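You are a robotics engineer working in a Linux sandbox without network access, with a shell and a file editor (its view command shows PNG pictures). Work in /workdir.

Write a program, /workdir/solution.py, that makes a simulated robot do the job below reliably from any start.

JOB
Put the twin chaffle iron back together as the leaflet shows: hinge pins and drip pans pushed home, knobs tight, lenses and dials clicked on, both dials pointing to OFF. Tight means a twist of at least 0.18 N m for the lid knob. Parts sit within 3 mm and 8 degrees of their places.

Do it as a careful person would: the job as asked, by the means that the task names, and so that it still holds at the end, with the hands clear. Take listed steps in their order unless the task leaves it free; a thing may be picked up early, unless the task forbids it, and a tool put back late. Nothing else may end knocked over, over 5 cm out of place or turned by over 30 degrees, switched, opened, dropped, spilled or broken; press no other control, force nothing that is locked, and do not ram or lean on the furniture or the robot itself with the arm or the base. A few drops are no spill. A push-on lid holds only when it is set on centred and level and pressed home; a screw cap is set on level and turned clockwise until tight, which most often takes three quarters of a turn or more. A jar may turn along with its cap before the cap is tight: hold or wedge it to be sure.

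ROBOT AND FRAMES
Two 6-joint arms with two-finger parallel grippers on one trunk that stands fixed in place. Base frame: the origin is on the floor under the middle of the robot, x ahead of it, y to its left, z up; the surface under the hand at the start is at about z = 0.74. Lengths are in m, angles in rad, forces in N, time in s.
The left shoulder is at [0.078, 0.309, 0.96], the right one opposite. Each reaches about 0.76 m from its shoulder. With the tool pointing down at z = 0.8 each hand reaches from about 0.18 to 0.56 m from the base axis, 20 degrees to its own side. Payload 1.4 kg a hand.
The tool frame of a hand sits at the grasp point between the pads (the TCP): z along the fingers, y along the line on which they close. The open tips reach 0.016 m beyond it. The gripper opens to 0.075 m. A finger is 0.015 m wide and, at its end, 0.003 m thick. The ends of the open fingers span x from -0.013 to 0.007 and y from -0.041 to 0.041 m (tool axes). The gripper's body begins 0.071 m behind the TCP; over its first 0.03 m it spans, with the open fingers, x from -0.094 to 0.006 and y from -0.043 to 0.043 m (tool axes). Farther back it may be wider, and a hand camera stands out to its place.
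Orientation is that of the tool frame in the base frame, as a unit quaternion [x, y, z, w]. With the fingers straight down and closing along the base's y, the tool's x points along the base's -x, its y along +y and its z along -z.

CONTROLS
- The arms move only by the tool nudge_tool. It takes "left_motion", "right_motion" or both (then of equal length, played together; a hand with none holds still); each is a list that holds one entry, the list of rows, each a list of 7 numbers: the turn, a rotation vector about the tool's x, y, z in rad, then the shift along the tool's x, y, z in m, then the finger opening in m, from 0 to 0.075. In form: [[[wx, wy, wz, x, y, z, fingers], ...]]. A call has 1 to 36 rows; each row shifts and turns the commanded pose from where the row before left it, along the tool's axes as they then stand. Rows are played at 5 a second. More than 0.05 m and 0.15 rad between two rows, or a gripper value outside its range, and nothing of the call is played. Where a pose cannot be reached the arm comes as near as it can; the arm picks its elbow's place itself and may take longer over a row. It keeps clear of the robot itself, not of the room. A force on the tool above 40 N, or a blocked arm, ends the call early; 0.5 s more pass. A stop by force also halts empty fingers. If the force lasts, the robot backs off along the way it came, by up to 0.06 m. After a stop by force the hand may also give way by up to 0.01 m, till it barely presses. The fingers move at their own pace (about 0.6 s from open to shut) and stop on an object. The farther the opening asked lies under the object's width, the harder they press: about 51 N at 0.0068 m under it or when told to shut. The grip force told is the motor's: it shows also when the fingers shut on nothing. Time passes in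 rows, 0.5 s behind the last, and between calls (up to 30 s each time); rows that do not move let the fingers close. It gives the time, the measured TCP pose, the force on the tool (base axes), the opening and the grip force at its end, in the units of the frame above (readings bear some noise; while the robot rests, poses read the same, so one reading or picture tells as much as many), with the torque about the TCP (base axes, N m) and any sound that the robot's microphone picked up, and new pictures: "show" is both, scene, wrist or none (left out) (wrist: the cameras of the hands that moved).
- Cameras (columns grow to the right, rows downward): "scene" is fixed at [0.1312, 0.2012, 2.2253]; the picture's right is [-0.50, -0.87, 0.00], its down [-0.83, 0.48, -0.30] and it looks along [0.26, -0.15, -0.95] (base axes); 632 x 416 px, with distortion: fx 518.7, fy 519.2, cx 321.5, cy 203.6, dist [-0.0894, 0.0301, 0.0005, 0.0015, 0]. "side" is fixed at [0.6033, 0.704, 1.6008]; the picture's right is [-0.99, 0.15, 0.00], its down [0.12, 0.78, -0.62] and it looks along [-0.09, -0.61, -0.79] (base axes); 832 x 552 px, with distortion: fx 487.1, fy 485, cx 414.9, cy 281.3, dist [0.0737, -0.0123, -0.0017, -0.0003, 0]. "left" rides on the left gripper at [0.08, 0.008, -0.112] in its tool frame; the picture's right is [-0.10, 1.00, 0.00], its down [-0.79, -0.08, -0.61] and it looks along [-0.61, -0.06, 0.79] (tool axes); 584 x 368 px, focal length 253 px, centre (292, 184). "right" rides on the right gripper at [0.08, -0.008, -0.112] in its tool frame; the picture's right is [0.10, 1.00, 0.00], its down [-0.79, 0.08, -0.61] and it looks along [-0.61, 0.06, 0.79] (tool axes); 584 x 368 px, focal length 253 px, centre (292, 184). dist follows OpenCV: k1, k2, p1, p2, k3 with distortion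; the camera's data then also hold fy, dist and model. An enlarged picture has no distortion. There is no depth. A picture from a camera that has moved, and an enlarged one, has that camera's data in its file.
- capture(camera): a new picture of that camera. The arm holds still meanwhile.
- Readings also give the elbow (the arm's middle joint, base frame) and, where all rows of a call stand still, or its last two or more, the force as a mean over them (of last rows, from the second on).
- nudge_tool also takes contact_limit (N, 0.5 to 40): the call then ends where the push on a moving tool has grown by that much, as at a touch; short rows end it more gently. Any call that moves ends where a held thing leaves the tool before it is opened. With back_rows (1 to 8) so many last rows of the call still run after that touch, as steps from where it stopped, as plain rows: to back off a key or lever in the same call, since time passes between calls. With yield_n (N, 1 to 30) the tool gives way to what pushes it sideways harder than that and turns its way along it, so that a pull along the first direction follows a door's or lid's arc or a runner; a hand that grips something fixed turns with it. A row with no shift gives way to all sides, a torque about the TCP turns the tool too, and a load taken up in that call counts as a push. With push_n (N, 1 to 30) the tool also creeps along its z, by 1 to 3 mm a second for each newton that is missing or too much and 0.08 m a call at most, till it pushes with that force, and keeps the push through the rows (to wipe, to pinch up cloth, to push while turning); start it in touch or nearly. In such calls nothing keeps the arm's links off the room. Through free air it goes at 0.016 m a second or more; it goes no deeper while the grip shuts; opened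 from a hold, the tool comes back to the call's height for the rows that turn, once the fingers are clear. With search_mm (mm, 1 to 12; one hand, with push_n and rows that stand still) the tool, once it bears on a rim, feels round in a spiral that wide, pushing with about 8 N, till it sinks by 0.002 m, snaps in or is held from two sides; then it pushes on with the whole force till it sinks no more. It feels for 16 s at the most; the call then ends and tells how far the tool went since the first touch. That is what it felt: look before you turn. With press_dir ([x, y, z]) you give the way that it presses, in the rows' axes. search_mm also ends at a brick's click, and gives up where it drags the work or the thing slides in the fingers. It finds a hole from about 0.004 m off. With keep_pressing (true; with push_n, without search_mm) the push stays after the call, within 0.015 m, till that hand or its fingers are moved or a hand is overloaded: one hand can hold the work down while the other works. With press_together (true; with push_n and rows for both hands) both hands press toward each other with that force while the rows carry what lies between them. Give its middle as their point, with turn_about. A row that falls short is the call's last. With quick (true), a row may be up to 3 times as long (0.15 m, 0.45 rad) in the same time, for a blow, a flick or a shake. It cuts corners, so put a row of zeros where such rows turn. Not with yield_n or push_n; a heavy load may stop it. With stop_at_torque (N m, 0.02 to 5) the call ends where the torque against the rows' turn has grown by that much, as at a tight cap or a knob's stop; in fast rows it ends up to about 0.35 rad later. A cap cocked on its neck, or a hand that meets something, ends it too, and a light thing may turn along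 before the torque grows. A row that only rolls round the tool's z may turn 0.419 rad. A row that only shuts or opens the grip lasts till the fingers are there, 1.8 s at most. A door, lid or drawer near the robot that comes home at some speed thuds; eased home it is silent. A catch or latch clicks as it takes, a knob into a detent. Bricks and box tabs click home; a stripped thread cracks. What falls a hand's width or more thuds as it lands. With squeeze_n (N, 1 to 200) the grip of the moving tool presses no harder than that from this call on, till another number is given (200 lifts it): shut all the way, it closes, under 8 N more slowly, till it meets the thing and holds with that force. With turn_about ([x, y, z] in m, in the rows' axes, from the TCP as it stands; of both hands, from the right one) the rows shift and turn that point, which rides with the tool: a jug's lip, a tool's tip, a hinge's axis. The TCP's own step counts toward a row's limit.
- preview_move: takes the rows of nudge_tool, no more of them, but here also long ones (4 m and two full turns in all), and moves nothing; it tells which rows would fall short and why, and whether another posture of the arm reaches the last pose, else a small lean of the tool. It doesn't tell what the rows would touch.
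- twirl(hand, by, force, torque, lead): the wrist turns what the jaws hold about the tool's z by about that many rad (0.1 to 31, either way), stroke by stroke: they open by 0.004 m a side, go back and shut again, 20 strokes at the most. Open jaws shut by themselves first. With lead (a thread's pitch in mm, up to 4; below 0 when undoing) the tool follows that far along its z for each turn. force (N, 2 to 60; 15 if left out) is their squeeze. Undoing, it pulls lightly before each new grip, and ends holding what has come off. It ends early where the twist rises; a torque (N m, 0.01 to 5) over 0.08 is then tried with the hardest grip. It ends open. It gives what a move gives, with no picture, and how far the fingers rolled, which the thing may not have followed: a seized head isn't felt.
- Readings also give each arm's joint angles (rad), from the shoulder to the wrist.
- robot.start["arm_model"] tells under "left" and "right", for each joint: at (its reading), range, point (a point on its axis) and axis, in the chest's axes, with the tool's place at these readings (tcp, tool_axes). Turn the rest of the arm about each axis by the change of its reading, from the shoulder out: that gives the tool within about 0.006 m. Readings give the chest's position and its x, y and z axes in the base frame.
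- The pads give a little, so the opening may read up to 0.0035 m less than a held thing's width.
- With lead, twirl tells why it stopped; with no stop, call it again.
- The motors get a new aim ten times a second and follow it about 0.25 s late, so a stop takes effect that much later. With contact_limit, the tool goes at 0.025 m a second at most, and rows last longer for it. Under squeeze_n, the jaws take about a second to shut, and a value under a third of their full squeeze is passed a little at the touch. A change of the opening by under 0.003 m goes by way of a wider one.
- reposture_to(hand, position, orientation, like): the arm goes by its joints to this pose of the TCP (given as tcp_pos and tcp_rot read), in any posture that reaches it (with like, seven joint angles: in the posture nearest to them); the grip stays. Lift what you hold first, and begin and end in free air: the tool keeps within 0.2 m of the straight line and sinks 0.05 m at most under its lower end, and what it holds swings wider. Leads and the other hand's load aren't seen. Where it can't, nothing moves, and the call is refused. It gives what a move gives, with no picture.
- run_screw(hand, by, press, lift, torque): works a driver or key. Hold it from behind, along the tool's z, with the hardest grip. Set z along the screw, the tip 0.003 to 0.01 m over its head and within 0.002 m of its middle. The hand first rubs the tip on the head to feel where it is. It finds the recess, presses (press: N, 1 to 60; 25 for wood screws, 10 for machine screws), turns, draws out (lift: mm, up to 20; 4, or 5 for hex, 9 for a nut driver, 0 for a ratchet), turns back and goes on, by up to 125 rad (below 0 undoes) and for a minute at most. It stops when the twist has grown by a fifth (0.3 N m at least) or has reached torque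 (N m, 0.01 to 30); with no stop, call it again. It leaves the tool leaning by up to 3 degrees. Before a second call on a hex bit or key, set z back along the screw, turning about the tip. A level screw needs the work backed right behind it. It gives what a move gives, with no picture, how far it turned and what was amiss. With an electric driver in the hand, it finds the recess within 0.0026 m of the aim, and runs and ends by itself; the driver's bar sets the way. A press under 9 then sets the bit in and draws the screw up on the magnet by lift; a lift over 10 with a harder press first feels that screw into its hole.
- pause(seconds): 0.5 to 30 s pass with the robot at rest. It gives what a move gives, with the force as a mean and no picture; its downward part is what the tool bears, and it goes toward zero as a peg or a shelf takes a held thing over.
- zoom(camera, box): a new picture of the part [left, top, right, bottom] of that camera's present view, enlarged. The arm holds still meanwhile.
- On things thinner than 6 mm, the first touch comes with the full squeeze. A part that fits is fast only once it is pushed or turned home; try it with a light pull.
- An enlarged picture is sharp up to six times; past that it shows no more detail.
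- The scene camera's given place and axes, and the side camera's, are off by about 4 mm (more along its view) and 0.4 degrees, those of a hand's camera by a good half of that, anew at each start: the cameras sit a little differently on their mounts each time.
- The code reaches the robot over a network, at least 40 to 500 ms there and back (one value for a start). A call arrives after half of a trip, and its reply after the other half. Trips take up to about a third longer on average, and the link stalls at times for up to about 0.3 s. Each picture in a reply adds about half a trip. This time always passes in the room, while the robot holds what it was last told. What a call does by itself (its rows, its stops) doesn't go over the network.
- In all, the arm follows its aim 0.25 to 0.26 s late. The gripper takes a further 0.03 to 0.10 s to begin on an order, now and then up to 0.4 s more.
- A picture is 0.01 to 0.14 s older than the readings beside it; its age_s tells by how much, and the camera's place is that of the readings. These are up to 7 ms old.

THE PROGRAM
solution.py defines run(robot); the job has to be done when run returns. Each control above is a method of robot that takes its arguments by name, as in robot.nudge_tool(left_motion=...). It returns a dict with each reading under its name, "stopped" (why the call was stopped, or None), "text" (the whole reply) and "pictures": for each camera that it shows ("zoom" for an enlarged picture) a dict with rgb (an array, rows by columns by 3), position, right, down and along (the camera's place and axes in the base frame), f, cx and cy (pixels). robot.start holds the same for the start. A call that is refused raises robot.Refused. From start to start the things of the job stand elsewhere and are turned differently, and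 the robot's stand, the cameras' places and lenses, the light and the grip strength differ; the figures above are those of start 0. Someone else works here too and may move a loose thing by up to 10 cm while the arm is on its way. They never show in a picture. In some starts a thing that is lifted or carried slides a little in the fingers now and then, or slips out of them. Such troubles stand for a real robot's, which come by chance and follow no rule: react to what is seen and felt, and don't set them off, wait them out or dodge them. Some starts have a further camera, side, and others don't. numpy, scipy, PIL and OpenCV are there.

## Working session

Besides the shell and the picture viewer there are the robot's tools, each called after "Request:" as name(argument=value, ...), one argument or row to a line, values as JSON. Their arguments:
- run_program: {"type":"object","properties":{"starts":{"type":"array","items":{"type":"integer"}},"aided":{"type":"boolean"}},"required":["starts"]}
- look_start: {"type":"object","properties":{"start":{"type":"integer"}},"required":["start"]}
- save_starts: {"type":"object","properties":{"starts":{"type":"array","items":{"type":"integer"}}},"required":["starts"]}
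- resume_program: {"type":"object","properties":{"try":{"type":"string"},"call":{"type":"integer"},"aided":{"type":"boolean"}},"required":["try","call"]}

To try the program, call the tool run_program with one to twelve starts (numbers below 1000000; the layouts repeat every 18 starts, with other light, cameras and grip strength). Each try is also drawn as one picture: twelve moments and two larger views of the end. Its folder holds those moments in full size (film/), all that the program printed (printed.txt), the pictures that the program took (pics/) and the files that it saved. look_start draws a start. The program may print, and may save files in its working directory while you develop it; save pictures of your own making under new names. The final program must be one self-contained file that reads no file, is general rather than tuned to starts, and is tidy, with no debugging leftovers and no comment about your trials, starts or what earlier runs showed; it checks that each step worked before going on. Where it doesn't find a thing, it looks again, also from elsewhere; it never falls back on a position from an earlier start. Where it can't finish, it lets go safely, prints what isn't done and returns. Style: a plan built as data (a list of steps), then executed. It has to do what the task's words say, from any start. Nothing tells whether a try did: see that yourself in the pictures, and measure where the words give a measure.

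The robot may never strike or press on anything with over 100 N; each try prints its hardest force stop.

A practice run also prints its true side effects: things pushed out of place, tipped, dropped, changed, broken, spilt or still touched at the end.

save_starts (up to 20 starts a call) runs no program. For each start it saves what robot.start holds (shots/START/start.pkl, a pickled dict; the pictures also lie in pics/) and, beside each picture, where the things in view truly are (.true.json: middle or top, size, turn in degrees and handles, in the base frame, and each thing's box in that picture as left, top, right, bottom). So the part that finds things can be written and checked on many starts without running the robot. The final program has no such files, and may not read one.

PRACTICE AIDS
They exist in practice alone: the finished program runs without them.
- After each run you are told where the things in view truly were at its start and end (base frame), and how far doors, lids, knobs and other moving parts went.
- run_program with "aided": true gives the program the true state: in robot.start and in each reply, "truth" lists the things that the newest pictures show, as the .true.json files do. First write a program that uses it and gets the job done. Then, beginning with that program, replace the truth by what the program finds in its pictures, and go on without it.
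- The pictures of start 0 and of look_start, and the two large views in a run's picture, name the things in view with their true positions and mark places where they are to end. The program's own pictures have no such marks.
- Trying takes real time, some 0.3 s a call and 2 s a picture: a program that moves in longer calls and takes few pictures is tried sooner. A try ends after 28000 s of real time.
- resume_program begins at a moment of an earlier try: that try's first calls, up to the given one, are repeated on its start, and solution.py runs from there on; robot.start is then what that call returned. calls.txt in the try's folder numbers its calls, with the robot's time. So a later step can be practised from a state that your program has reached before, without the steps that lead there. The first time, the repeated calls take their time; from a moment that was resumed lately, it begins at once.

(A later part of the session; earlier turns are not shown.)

View /tmp/a.png

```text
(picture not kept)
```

```bash
cd /workdir/runs; for d in 04[015]_start*; do echo "$d $(grep -E 'offset hinge pin' $d/log.txt | sed 's/.*hinge pin \([a-z]\)[a-z]* \[ *\([-0-9.]*\).* \([0-9.]*\)$/\1\2\/\3/' | tr '\n' ' ')"; done; for d in 04[015]_start*; do echo "$d $(grep -E 'offset (upper|teal|yellow)' $d/log.txt | sed 's/.*offset \(.\)[a-z]* [a-z]* \([a-z]\)[a-z]* \[ *\([-0-9.]*\) *\([-0-9.]*\).*/\1\2(\3,\4)/' | tr '\n' ' ')"; done; grep -h -A1 "shove" 04[015]_start*/log.txt | grep -i heard | sort | uniq -c
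```

```text
040_start36 l-0.5/0.5 r0.4/0.6 s-0.1/0.6 s0.5/2.1 r-0.1/0.6 
040_start37 r0.8/1.0 r0.4/1.0 s-0.7/0.5 s0.1/0.2 
040_start38 l0.7/0.6 r-0./0.7 s-0.4/0.7 s-0.5/0.6 
040_start39 l0.3/0.5 l-2.5/0.5 l-2.5/0.9 l0.7/0.5 s-0.3/0.9 s-0.2/0.7 
040_start40 r0.8/0.5 r0.1/0.4 s0.8/1.8 s-0.4/0.6 r0.6/0.7 
040_start41 r-9.3/0.8 r-7.9/0.5 r-9.7/0.9 r-7.7/0.4 r-10.6/0.6 r-6.1/1.1 l-12.6/0.4 r0.8/0.7 r0.9/0.6 s-1.4/0.2 s-0.4/0.6 
040_start42 l0.2/0.6 r1./0.6 s0.1/2.5 s0./1.5 l-0.3/0.5 r0.2/0.5 
040_start43 r0.2/0.5 r0.2/0.6 s0.1/0.7 s0.1/1.0 
040_start44 r1./0.7 r1.7/0.7 s-0.4/0.5 s-0.4/0.5 
041_start45 l-5.2/0.6 l-4.7/0.6 l0.4/0.5 r1.3/0.6 s-0.1/0.4 s-0.1/0.5 
041_start46 l0.5/0.5 r0.2/0.7 s0.3/1.8 s-0.6/1.2 l0.9/1.0 r-0.9/0.5 
041_start47 l0.2/0.6 r0.5/0.6 s-0.3/1.5 s-0.4/1.2 l-0.6/0.6 r-0.2/0.5 
041_start48 l1./0.6 r0.4/1.0 r0.4/0.5 s-0.2/1.9 s-0.2/1.8 l-0.1/0.5 r0.9/0.5 
041_start49 l0.2/0.5 r0.3/0.5 s-0.2/0.8 s0.2/1.2 r0.4/0.6 
041_start50 r0.3/0.5 r2.1/1.0 s-0.2/0.6 s-1.1/1.5 r-0.2/0.8 
041_start51 r0.1/0.6 r0.1/0.7 s0.2/1.1 s0./0.7 r0.5/0.4 
041_start52 l0.7/0.5 r0.3/0.5 s-0.8/1.0 s-0.3/0.9 
041_start53 r0.8/0.7 r0.2/0.6 s-0.1/0.9 s0.5/1.8 r0.2/0.4 
041_start58 r-14.4/0.6 r1.8/1.4 r0.8/0.9 r0.1/0.5 s0.9/2.2 s0.4/1.7 r0.1/0.9 r-0.7/0.3 
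041_start59 r0.9/0.7 r0.3/0.5 s-0.4/0.9 s0.4/2.0 r0.5/0.4 
041_start61 r0.8/0.6 r0.5/1.3 r0.8/0.4 s-0.4/1.3 s0.9/1.9 r0.6/0.4 r0.3/0.4 
045_start101 l0.3/0.6 r1.1/0.6 s-0.2/1.7 s-0./1.9 l-0.3/0.5 r-0.1/0.5 
045_start103 l0.5/0.6 r0.3/0.5 s-0.5/1.1 s0.3/1.6 r0./0.5 r0.2/0.4 
045_start105 l0.4/0.6 r9.8/1.5 l11.1/0.6 r22.8/1.1 l11./1.7 l3.7/2.1 l11.3/0.6 r34.3/4.7 l38.3/1.1 l14./1.1 r12.3/1.2 l11.1/0.3 l-5.5/1.1 r18.4/1.0 l5.8/0.8 l8.7/5.2 l3.9/2.3 l18./0.8 l8.6/0.7 l15.4/0.8 l18.6/5.4 
045_start107 r1.2/0.7 r1.4/0.6 s-0.6/1.4 s0.8/2.1 r0.5/0.5 r0.4/0.4 
045_start108 r-8.7/0.9 r-9.1/0.7 l-13.2/0.4 r-9./0.6 r1.4/0.9 r0.5/0.6 s-0.2/1.4 s1.3/2.5 r0.6/0.5 r0.3/0.6 
045_start206 r0.8/0.7 r0.3/0.4 s-0.2/0.4 s0.2/0.8 
040_start36 ur(-0.6,1.4) ur(-0.4,0.9) tl(0.,-0.4) yr(-0.8,1.6) yr(-0.3,1.2) tl(0.6,-1.4) yr(-0.7,-0.3) tr(-8.1,-0.2) tr(-8.2,-0.1) tr(-0.1,0.2) yr(-8.6,-0.3) yr(-8.2,-0.4) yr(0.4,-0.1) ts(-0.3,-0.2) ys(-0.2,0.1) 
040_start37 ul(1.1,0.5) ur(-0.5,-0.) tl(0.6,0.3) yr(0.,-0.2) tl(1.6,-1.) tr(2.7,-0.7) tr(0.5,-0.3) yr(-1.3,-2.3) yr(-3.1,-1.9) yr(0.3,-1.5) tr(-8.3,-1.3) tl(-8.8,-0.5) tl(-0.1,-0.3) yr(-8.,0.) yr(-8.4,-1.4) yr(0.3,-0.5) ts(0.1,0.3) ys(-0.4,0.3) 
040_start38 ur(0.4,1.2) ul(1.4,-0.2) tl(0.4,0.3) yr(0.2,0.5) tl(0.6,-0.2) yr(-0.4,-0.1) tr(-8.9,-0.5) tr(-8.8,0.4) tr(0.8,-0.6) yr(-8.7,0.1) yr(-8.3,-1.) yr(0.5,0.6) ts(0.4,-0.2) ys(-0.1,0.9) 
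040_start39 ul(2.8,-0.3) ul(3.2,-0.7) ul(0.4,0.8) ul(1.4,-0.4) tl(0.6,0.9) yr(0.2,-0.8) tl(0.7,1.4) yl(0.4,-0.9) yl(-0.7,0.1) tl(-7.9,0.9) tl(-7.6,1.4) tl(0.,0.1) yl(-7.5,1.9) yl(-8.7,0.7) yl(-0.4,0.9) ts(-0.3,0.4) ys(-0.5,0.6) 
040_start40 ur(0.1,-1.2) ul(0.2,-0.3) tl(0.,0.8) yr(-0.1,-0.7) tr(-0.5,-1.3) yr(-1.3,-0.8) tr(-8.2,-0.3) tr(-8.4,-0.1) tr(-0.3,-0.6) yr(-7.,-0.1) yr(-7.1,0.6) yr(-0.3,0.5) ts(0.1,-0.8) ys(0.,0.4) 
040_start41 ur(0.6,0.2) ur(-0.7,-0.2) tl(-0.7,0.8) yr(0.7,0.8) tr(-0.2,1.4) tl(-0.2,-2.1) tr(0.9,-1.4) tl(1.6,-2.4) tr(-0.1,-2.1) tr(-0.3,-0.2) tl(-1.4,-1.2) tr(-0.1,-0.3) yr(0.6,0.8) yr(-0.2,-0.4) tr(-8.4,-0.2) tr(-8.6,0.2) tr(-0.1,-0.6) yr(-7.8,0.) yr(-8.5,-0.6) yr(0.3,0.5) ts(-0.1,-0.7) ys(0.1,0.8) 
040_start42 ul(0.7,0.8) ur(0.8,0.) tl(0.4,0.1) yr(-0.,0.2) tl(0.5,-0.5) yr(-2.7,-1.2) yr(-2.7,-1.6) yr(-0.2,-0.7) tl(-8.1,-0.2) tl(-8.5,-0.3) tl(0.3,0.2) yr(-7.3,0.6) yr(-8.4,-0.1) yr(0.2,0.) ts(0.5,0.7) ys(0.2,-0.1) 
040_start43 ul(0.6,0.3) ur(0.2,0.8) tl(0.2,-0.8) yr(-0.,-0.) tr(1.1,-0.8) yr(-0.1,0.) tr(-6.9,1.3) tr(-6.8,1.2) tr(0.3,0.3) yr(-8.1,0.8) yr(-7.8,0.2) yr(-0.4,0.8) ts(-0.,0.9) ys(-0.9,1.2) 
040_start44 ur(-0.6,1.4) ul(-0.,1.9) tl(0.6,-0.5) yr(0.2,-0.1) tr(-0.2,0.1) yr(-0.,0.2) tr(-7.,1.3) tr(-7.,1.1) tr(0.4,0.1) yr(-5.5,0.6) yr(-6.2,1.) yr(-0.9,0.) ts(0.2,0.1) ys(-0.6,-0.3) 
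041_start45 ul(0.2,1.4) ur(-0.3,0.9) tl(-0.3,-0.4) yr(0.7,0.1) tl(0.7,-0.8) tl(0.7,-0.7) yr(-0.,0.1) tl(-7.8,1.1) tl(-8.2,0.8) tl(0.3,-0.1) yr(-8.,1.3) yl(-8.,1.2) yr(0.4,0.8) ts(1.1,0.4) ys(-0.3,1.) 
041_start46 ul(-0.9,0.) ur(-2.,1.1) ur(-1.7,0.5) tl(-0.1,-0.2) yr(0.8,-0.9) tl(-0.1,-1.2) yr(0.4,-0.6) tl(-7.9,-0.4) tl(-8.1,-0.6) tl(-0.1,-0.4) yr(-8.5,1.2) yr(-8.2,-1.) yr(-0.1,0.2) ts(-0.2,-0.1) ys(-0.4,0.2) 
041_start47 ul(1.,-0.) ur(-1.4,0.7) tl(0.4,0.4) yr(-0.6,0.4) tl(0.6,-0.6) yr(-0.3,0.4) yr(-0.2,0.2) tl(-8.,-0.2) tl(-8.8,-0.5) tl(0.7,1.1) yr(-7.9,0.6) yr(-8.3,-0.7) yr(0.5,-0.3) ts(1.2,1.3) ys(0.1,-0.3) 
041_start48 ul(0.2,1.6) ur(-2.4,-0.1) ur(-1.5,-1.1) tl(0.1,0.7) yr(-0.9,0.2) tl(0.2,0.2) yr(-1.7,-0.7) yr(-1.7,-1.5) yr(-0.1,-0.2) tl(-8.,-0.2) tl(-8.5,-0.2) tl(0.2,-0.1) yr(-7.9,0.4) yr(-8.1,-0.8) yr(-0.2,0.2) ts(0.5,0.2) ys(-0.5,0.) 
041_start49 ur(0.,1.2) ul(0.9,-0.9) tl(-1.7,-0.8) tl(-1.7,-0.6) tl(0.6,-0.) yr(-0.3,-0.4) tl(0.7,-0.5) yr(-0.3,-0.8) tl(-8.,-0.4) tl(-8.5,-0.3) tl(0.2,1.4) yr(-7.5,0.7) yr(-7.5,0.2) yr(0.,0.5) ts(0.4,1.5) ys(-0.3,0.7) 
041_start50 ur(0.3,0.2) ur(1.1,0.7) tl(-0.,0.1) yr(0.7,-1.3) tr(1.2,-0.4) yr(1.4,-1.2) tr(-8.1,0.1) tr(-8.4,-0.) tr(0.6,0.4) yr(-8.9,-0.1) yr(-9.9,-1.3) yr(0.6,0.8) ts(0.8,0.6) ys(0.5,1.1) 
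041_start51 ur(0.5,0.6) ul(-1.9,0.8) tl(0.,-0.6) yr(0.5,-0.8) tr(0.7,-0.5) yr(0.2,-0.9) tr(-8.8,-0.1) tr(-8.5,0.2) tr(-0.2,0.7) yr(-6.4,-0.5) yr(-6.3,-0.7) yr(0.1,-0.3) ts(-0.5,1.4) ys(-0.3,-0.2) 
041_start52 ul(0.7,1.) ur(-0.7,1.2) tl(-0.1,-0.3) yr(-0.2,0.5) tl(-0.1,-0.2) yr(-0.7,0.2) tl(-8.1,-0.4) tl(-8.5,-0.4) tl(0.7,-0.1) yr(-8.3,0.1) yr(-8.3,-1.) yr(0.5,0.2) ts(0.9,0.1) ys(0.2,0.2) 
041_start53 ur(0.9,1.4) ur(0.2,0.3) tl(0.1,1.3) yr(0.7,0.7) tr(1.4,0.6) yr(-0.3,-0.3) tr(-7.1,0.2) tr(-7.1,0.4) tr(0.9,0.2) yr(-8.1,0.) yr(-8.,-0.) yr(0.,-0.3) ts(0.8,0.1) ys(-0.6,-0.1) 
041_start58 ur(-1.6,-0.7) ul(-1.,0.6) tl(-0.2,1.6) yr(-0.,-0.6) tr(0.9,0.8) yr(-0.4,-0.4) yr(-0.6,0.1) tr(-7.2,-0.5) tr(-8.,-0.3) tr(0.5,1.6) yr(-7.9,-0.2) yr(-8.3,0.5) yr(0.4,-0.4) ts(0.3,1.7) ys(0.4,-0.4) 
041_start59 ur(-0.8,0.3) ul(1.6,-0.7) tl(0.1,-0.5) yr(0.8,0.7) tl(2.5,-1.2) tr(3.,-0.7) tr(-0.2,-0.4) yr(0.2,-0.4) tr(-8.3,0.) tr(-8.5,0.4) tr(-0.,0.4) yr(-7.9,0.1) yr(-8.2,-0.4) yr(0.6,0.4) ts(-0.1,0.4) ys(0.1,0.7) 
041_start61 ul(0.9,0.5) ur(-0.4,0.6) tl(-0.5,0.2) yr(-0.7,-0.1) tr(1.6,-1.1) tr(1.7,-1.3) tr(0.2,0.2) yr(-2.2,-0.5) yr(-2.,-0.5) yr(-0.3,0.1) tr(-7.6,1.3) tr(-7.9,1.3) tr(-0.,0.3) yr(-8.,0.7) yr(-8.,0.4) yr(0.8,-0.1) ts(-0.,0.4) ys(0.1,0.2) 
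045_start101 ul(0.2,1.4) ur(-0.5,0.2) tl(0.4,0.8) ur(-0.1,0.3) yr(-0.3,0.4) tl(0.2,0.8) tl(0.2,0.7) tl(0.4,-0.3) yr(-0.4,0.5) yr(-0.6,0.5) tl(-7.8,-0.2) tl(-8.3,-0.5) tl(0.3,-0.1) yr(-7.9,0.6) yr(-8.2,0.) yr(0.1,0.5) ts(0.7,0.3) ys(-0.1,0.4) 
045_start103 ur(-0.4,0.2) ul(2.4,1.5) ur(1.1,-0.2) tl(0.1,0.7) yr(-0.1,-0.) tl(0.5,-0.4) yr(0.2,-0.4) yr(-0.2,-0.4) tr(-8.3,0.1) tr(-8.3,0.3) tr(0.3,-0.6) yr(-5.1,1.) yr(-5.,0.1) yr(0.6,0.4) ts(-0.,-0.5) ys(0.4,0.6) 
045_start105 ul(-0.1,1.3) ur(-0.7,0.5) tl(0.2,0.3) yr(1.1,0.6) tl(0.,-0.6) yr(1.7,-0.2) yl(0.4,0.3) yl(-0.3,2.) yl(0.2,1.3) yl(0.3,0.1) 
045_start107 ur(1.7,1.7) ur(0.5,0.6) ur(0.2,1.2) tl(1.2,0.) yr(0.,0.3) tr(2.1,0.4) tr(2.1,0.5) tr(0.3,0.9) yr(-0.8,-0.2) tr(-7.8,1.) tr(-7.9,1.1) tr(0.7,0.1) yr(-8.,-0.2) yr(-8.2,0.) yr(0.3,-0.5) ts(0.7,0.) ys(0.1,-0.6) 
045_start108 ul(0.,0.9) ur(0.6,-1.7) tl(-0.3,0.1) yr(-0.2,0.2) tl(1.2,-1.4) tr(0.,-1.5) tl(-0.,-1.) tl(-2.3,-1.3) tr(-1.4,0.4) yr(-0.1,0.4) tr(-8.3,-0.) tr(-8.6,0.7) tr(-0.1,0.6) yr(-8.1,0.) yr(-8.3,-0.4) yr(-0.1,0.8) ts(0.2,0.4) ys(-0.5,1.1) 
045_start206 ur(-0.2,-0.3) ul(0.3,0.1) tl(0.3,2.2) tr(-0.2,2.4) tr(0.3,0.5) yr(0.2,0.5) tr(-0.7,0.4) yr(-0.4,0.3) tr(-7.1,1.1) tr(-7.3,0.9) tr(0.7,0.) yr(-7.5,1.) yr(-8.,1.2) yr(-0.2,0.2) ts(0.7,-0.2) ys(0.1,-0.) 
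```

```bash
cd /workdir; wc -l src/*.py solution.py; cat src/l_job.py
```

```text
   223 src/a_geom.py
   143 src/b_shape_core.py
   205 src/c_fit.py
   107 src/d_map.py
   226 src/e_arm.py
   283 src/f_parts.py
    88 src/f_steps.py
   125 src/g_find.py
   254 src/h_world.py
   179 src/i_hand.py
   374 src/j_planner.py
   511 src/k_skills.py
   241 src/l_job.py
     7 src/z_run.py
  2934 solution.py
  5900 total


# ---------------------------------------------------------------- the job

class Job(Skills):
    """Executes the tasks of the schedule. Each tells whether it is done; if not, or after a setback, it is tried anew."""
    TRIES = 10

    @property
    def mishaps(self):
        return Setback, self.world.robot.Refused, ArithmeticError, LookupError, ValueError, cv2.error

    def execute(self, task):
        upset = False
        for _ in range(self.TRIES):
            try:
                if upset:
                    self.recover()
                upset = False
                if task.action(self, *task.arguments):
                    self.planner.shunned.clear()
                    return True
            except self.mishaps as why:
                note("SETBACK", task.name, why)
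                print(f"Setback while trying to {task.name}: {why}")
                self.planner.shunned += [hand.pose for hand in self.hands if not hand.parked]
                upset = True
        return False

    def prepare(self):
        for hand in self.hands:
            hand.fall_in_step(solve_joints(hand.side, hand.rest))
        self.world.chart()
        for hand in self.hands:
            self.use(hand)
            hand.get_bearings()
        for kind in World.SOUGHT:
            for _ in range(self.world.missing(kind)):
                self.seek(kind)
        return True

    def look_around(self):
        self.use(None)
        self.world.survey()
        note("survey", [(t.kind.name, t.pose[:2, 3].round(3).tolist()) for t in self.world.things if not t.step])

    def make_room(self, steps):
        """Slides the base to where the hands reach the seats of these steps and all parts."""
        for _ in range(4):
            move = self.planner.best_slide(steps)
            note("move", "base", move)
            if move is None:
                break
            zone = swept(BASE.shape, self.world.base.pose, move.stopover)
            for thing in self.world.within(zone):
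                self.put_aside(thing, zone)
            self.look_around()
            if not self.world.within(zone):
                self.drag(move)
                self.look_around()
        return True

    def put_aside(self, thing, *zones):
        move = self.planner.best_aside(thing, zones)
        note("move", "aside " + thing.kind.name, move)
        if move is None:
            raise Setback(f"the {thing.kind.name} cannot be put aside")
        self.pick(move)
        self.set_down(move.hand, move.stopover)
        if move.grips:
            self.trace(thing)

    def fit(self, step):
        """Brings a step's part into its seat and makes it fast; tells whether it, and the lid that it goes on, sit well."""
        thing, below = self.world.part(step), step.on or step.over
        if thing is None and below and not self.fit(below):
            return False
        if step.on and not (thing and thing.fast):
            self.world.part(step.on).checked = False
        thing = thing or self.carry(step)
        if step.finish in ("shove", "screw") and not thing.fast:
            getattr(self, step.finish)(thing)
            thing.fast = True
        if step.on and not self.fit(step.on):
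            return False
        thing.checked = thing.checked or step.kind in (KNOB, LENS) or self.sits_well(thing)
        return thing.checked

    def review(self, steps):
        """Looks at the parts of these steps from above, and more closely at any that seems amiss."""
        self.use(None)
        for thing in filter(None, map(self.world.part, steps)):
            thing.checked = False
            with contextlib.suppress(Setback):
                thing.checked = self.judge(self.world, thing) == "well"
        return all(self.fit(step) for step in steps)

    def carry(self, step):
        """Brings a part to the step's seat, by way of stopovers if need be; one that is there already is set in anew."""
        if not self.world.part(step) and not self.world.loose(step.kind):
            self.seek(step.kind)
            self.tidy()
        for _ in range(6):
            placed, loose = self.world.part(step), self.world.loose(step.kind)
            in_lane = [thing for thing in self.world.within(self.planner.lane(step)) if thing in loose]
            for thing in in_lane[placed is None:]:
                self.put_aside(thing)
            move = self.planner.best_move(step, [placed] if placed else in_lane[:1] or loose)
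            note("move", step, move)
            if move is None:
                break
            if move.dragged:
                self.drag(move)
                self.look_around()
                continue
            self.pick(move)
            if move.stopover is None:
                self.insert(move.hand, step)
                return move.thing
            self.set_down(move.hand, move.stopover)
        raise Setback(f"there is no way to bring the {step} to its seat")

    def sits_well(self, thing):
        """Whether a part is in its seat. If it is not, it is set right, or left to be pushed again."""
        fault, riders = self.inspect(thing), self.world.riders(thing)
        if fault == "well":
            thing.unseen = 0
            return True
        note("FAULT", str(thing.step), fault)
        thing.faults += 1
        if thing.kind is DIAL or riders and (fault == "aside" or any(rider.kind is KNOB for rider in riders)):
            self.align(thing)
        elif thing.step.finish == "shove" and thing.faults % 2:
            thing.fast = False
        else:
            for rider in riders:
                self.put_aside(rider)
            self.carry(thing.step)
        return False

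    def judge(self, eye, thing):
        """Whether a part sits "well", "aside" or "high"; None if this eye cannot tell."""
        fit, base = self.sight_placed(eye, thing)
        lying = inverse(base @ thing.step.seat) @ fit.pose
        off, tilt = (apply(lying, AXLE) - AXLE) / MM, tilt_of(lying) * (thing.kind is not PIN)
        yaw, doubt = yaw_of(lying) * (thing.kind.repeat > 0), np.sqrt(np.diag(fit.cover)[:2]).max()
        note("offset", thing.kind.name, getattr(eye, "name", "scene"), off * MM, round(tilt / DEG, 1), round(yaw / DEG, 1), round(doubt / MM, 1))
        if doubt > MM:
            return None
        if abs(off[2]) > 2.6 or tilt > 5 * DEG:
            return "high"
        return "aside" if np.linalg.norm(off[:2]) > thing.step.within or abs(yaw) > 4.5 * DEG else "well"

    def eyes(self, thing):
        """Brings one eye after the other to where it sees a part; a dial's pointer is read by the scene camera."""
        if thing.kind is DIAL:
            self.use(None)
            yield from [self.world] * 2
        yield from [hand for hand in self.hands if apart(hand.pose, thing.pose) < 0.16]
        yield from self.onlookers(thing)

    def inspect(self, thing):
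        """The verdict on a part on the base; a fault is confirmed from a second side."""
        verdicts = []
        for eye in self.eyes(thing):
            with contextlib.suppress(Setback):
                verdicts += filter(None, [self.judge(eye, thing)])
            if "well" in verdicts or len(verdicts) > 1:
                break
        if not verdicts:
            raise Setback(f"the {thing.step} does not show in its place")
        return verdicts[-1]

    def free(self, hand):
        """Sets down what a hand still holds and draws it back; a part that it has lost may have shifted those that lie free."""
        if hand.load:
            hand.grip(0)
            if hand.empty:
                note("LOST", hand.load.kind.name, hand.load.pose[:3, 3])
                hand.unload()
                for thing in self.world.things:
                    thing.checked &= thing.fast
            else:
                self.set_down(hand, self.planner.best_rest(hand))
        if not hand.parked:
            hand.grip(max(hand.opening, hand.width + PLAY, 0.02))
            hand.glide(backed(hand.pose, 0.03), 0.006, wrench=self.TOUCH)

    def tidy(self):
        """Looks at the whole table and stands up what has tumbled."""
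        self.look_around()
        for _ in range(5):
            for thing in [thing for thing in self.world.loose() if thing.askew][:1]:
                self.put_aside(thing)
                self.look_around()

    def account_for(self, thing):
        """Traces a part that keeps failing to show in its place; it keeps its step unless it is found elsewhere."""
        step, pose, thing.step, thing.unseen = thing.step, thing.pose, None, 0
        if not self.trace(thing):
            thing.pose = pose
            self.world.things.append(thing)
        if thing.pose is pose or step.holds(inverse(self.world.base.pose) @ thing.pose):
            thing.step = step

    def recover(self):
        for hand in self.hands:
            self.free(hand)
        if self.quarry in self.world.loose():
            self.trace(self.quarry)
        for thing in [thing for thing in self.world.things if thing.step and thing.unseen > 2 and not self.world.riders(thing)]:
            self.account_for(thing)
        self.tidy()

    def leave(self):
        """Empties the hands, if need be where they are, and takes them clear of the table."""
        def put_down(hand):
            if hand.load:
                self.lower(hand, TABLE)
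                self.let_go(hand)

        for hand in self.hands:
            for action in (self.free, put_down, Hand.park) * 2:
                with contextlib.suppress(*self.mishaps):
                    action(hand)


@dataclass
class Task:
    name: str
    action: callable
    arguments: tuple = ()


SCHEDULE = [
    Task("find the parts", Job.prepare),
    *(Task(f"fit the {step}", Job.fit, (step,)) for step in PLAN[:2]),
    Task("bring the base within reach", Job.make_room, (PLAN[2:],)),
    *(Task(f"fit the {step}", Job.fit, (step,)) for step in PLAN[2:]),
    Task("look the iron over", Job.review, ([step for step in PLAN if step.kind in (TEAL, YELLOW, PIN, DIAL, PAN)],)),
]
```

```bash
cd /workdir; cat src/f_steps.py; grep -n "def " src/k_skills.py
```

```text
# ---------------------------------------------------------------- the leaflet as a plan

AXLE = np.array([0, 0, 8 * MM])


@dataclass(eq=False)
class Step:
    """One part into one seat. Poses and ways are in the base's frame, lengths in mm.

    The part goes in along its way and first meets the iron when it is `entry` short of the seat; `key` is
    the point of it that has to be lined up best, and it is in when no more than `slack` is left.
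    `finish` tells how it is made fast, and it has to end `within` so much of the seat. A pin or a knob
    goes `on` the lid of an earlier step; a plate or a lid lies `over` the part of one.
    """
    kind: Kind
    where: str
    seat: np.ndarray
    entry: float
    key: tuple
    force: float
    finish: str = "rest"
    way: np.ndarray = field(default_factory=lambda: -UP)
    slack: float = 2.5
    within: float = 2.6
    on: "Step" = None
    over: "Step" = None

    def __str__(self):
        return f"{self.kind.name} ({self.where})"

    def short_of(self, length, roll):
        """The pose of a pin or a pan that has this far to go and is rolled about its way."""
        return shift(-self.way * length) @ self.seat @ shift(AXLE) @ turn(0, roll) @ shift(-AXLE)

    def holds(self, pose):
        """Whether a part at this pose is in the seat, or partly in."""
        length, marks = np.clip((self.seat - pose)[:3, 3] @ self.way, 0, self.entry * MM), np.array([AXLE, np.array(self.key) * MM])
        return np.abs(apply(pose, marks) - apply(self.short_of(length, 0), marks)).max() < 4 * MM

    def guided(self, pose):
        """A measured pose of the part, set right by what its seat allows."""
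        lying = inverse(self.seat) @ pose
        if self.finish == "shove":
            roll = wrap(6 * math.atan2(lying[2, 1], lying[1, 1])) / 6
            return self.short_of((apply(self.seat, AXLE) - apply(pose, AXLE)) @ self.way, roll * (self.kind is PIN))
        if self.finish == "centre":
            return pose @ turn(2, lying[0, 3] / ((HINGE[0] - WELL[1]) * MM) - yaw_of(lying))
        return self.seat @ turn(2, yaw_of(lying)) if self.finish == "click" else pose

    def leeway(self, base, pose, widely):
        """The covariance of a part's pose in this seat, before it is looked at."""
        along = np.abs(self.way)
        if self.finish == "shove":
            cover = spread(0.6 + (3 + 4 * widely) * along, 1.3 + 15 * along * (self.kind is PIN), base)
            return carried(cover, apply(pose, AXLE), pose[:3, 3])
        return spread(0.7, 1, base) if self.finish == "click" else spread(2 + 3 * widely + 2 * along, 3 + 2 * widely, base)


def make_plan():
    sides = (("left", -1), ("right", 1))

    def at(x, y, z, yaw=0.0):
        return flat_pose(x * MM, y * MM, z * MM, yaw)

    def in_well(side, z):
        return at(side * WELL[0], WELL[1], z)

    rings = {name: Step(RING, name, in_well(side, 34), 8, (0, 0, 0), 3) for name, side in sides}
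    lowers = {name: Step(LOWER, name, in_well(side, 43), 7, (0, -60, 0), 2, over=rings[name]) for name, side in sides}
    uppers = {name: Step(UPPER, name, in_well(side, 55), 25, (0, 68, 2), 2, "centre", within=2.2, over=lowers[name])
              for name, side in sides}
    lids = {name: Step(lid, name, in_well(side, 62.5), 28, (0, 50, 0), 2.5, "centre", within=1.8, over=uppers[name])
            for lid, (name, side) in zip((TEAL, YELLOW), sides)}
    return [
        *rings.values(), *lowers.values(), *uppers.values(), *lids.values(),
        *(Step(PIN, name, at(side * (WELL[0] + 8.4), HINGE[0], HINGE[1] - 8, (side + 1) * math.pi / 2), 41.6, (29, 0, 8), 3,
               "shove", np.array([-side, 0.0, 0.0]), 3.5, 2.2, lids[name]) for name, side in sides),
        *(Step(KNOB, name, in_well(side, 93), 10, (0, 0, 0), 2.5, "screw", slack=6.5, on=lids[name]) for name, side in sides),
        *(Step(LENS, name, at(side * POSTS[0], POSTS[2], 34), 10, (0, 0, 0), 2.5, "click", slack=4.5) for name, side in sides),
        *(Step(DIAL, name, at(side * POSTS[1], POSTS[2], 34), 10, (0, 0, 0), 2.5, "click", slack=4.5) for name, side in sides),
        *(Step(PAN, name, at(side * WELL[0], -88, 10), 60, (0, 42, 0), 3, "shove", np.array([0.0, 1.0, 0.0]), 3.5, 2.2)
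          for name, side in sides),
    ]


PLAN = make_plan()
8:def likeliest(fitting):
19:    def __init__(self, step, seat, base):
26:    def way(self):
29:    def place(self, offset):
32:    def offset(self, pose):
35:    def aside(self, misses, camera):
47:    def __init__(self, robot):
52:    def use(self, hand):
59:    def sight(self, hand, thing, shift_mm):
77:    def sight_base(self, eye, views):
88:    def sight_load(self, hand, views, shift_mm=0.3, turn_deg=(0.7, 1.5, 0.7)):
96:    def sight_track(self, hand, track):
104:    def sight_placed(self, eye, thing):
118:    def onlookers(self, thing):
125:    def merit(self, thing, colours, fit):
131:    def guesses(self, thing, views, colours, near, scatter):
143:    def weigh_up(self, thing, sightings, pose):
150:    def stray(self, kind, eye, view, *but):
158:    def trace(self, thing):
185:    def sweep(self):
195:    def seek(self, kind):
205:    def approach(self, hand, thing, grip, opening):
216:    def pick(self, move):
233:    def withdraw(self, hand, step):
246:    def let_go(self, hand):
252:    def lower(self, hand, height):
257:    def set_down(self, hand, pose):
271:    def drag(self, move):
289:    def draw(self, hand, goal, press):
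300:    def haul(self, hand, goal):
317:    def peck(self, hand, track, goal, force=0.0):
325:    def insert(self, hand, step):
359:    def work_in(self, hand, track):
388:    def make_sure(self, hand, track, now):
400:    def centre(self, hand, track, now):
410:    def click(self, hand, track, now):
419:    def shove(self, thing):
423:        def course(base, pose):
448:    def screw(self, thing):
456:        def aim():
460:        def stroke(tools, squeeze):
490:    def align(self, thing):
```

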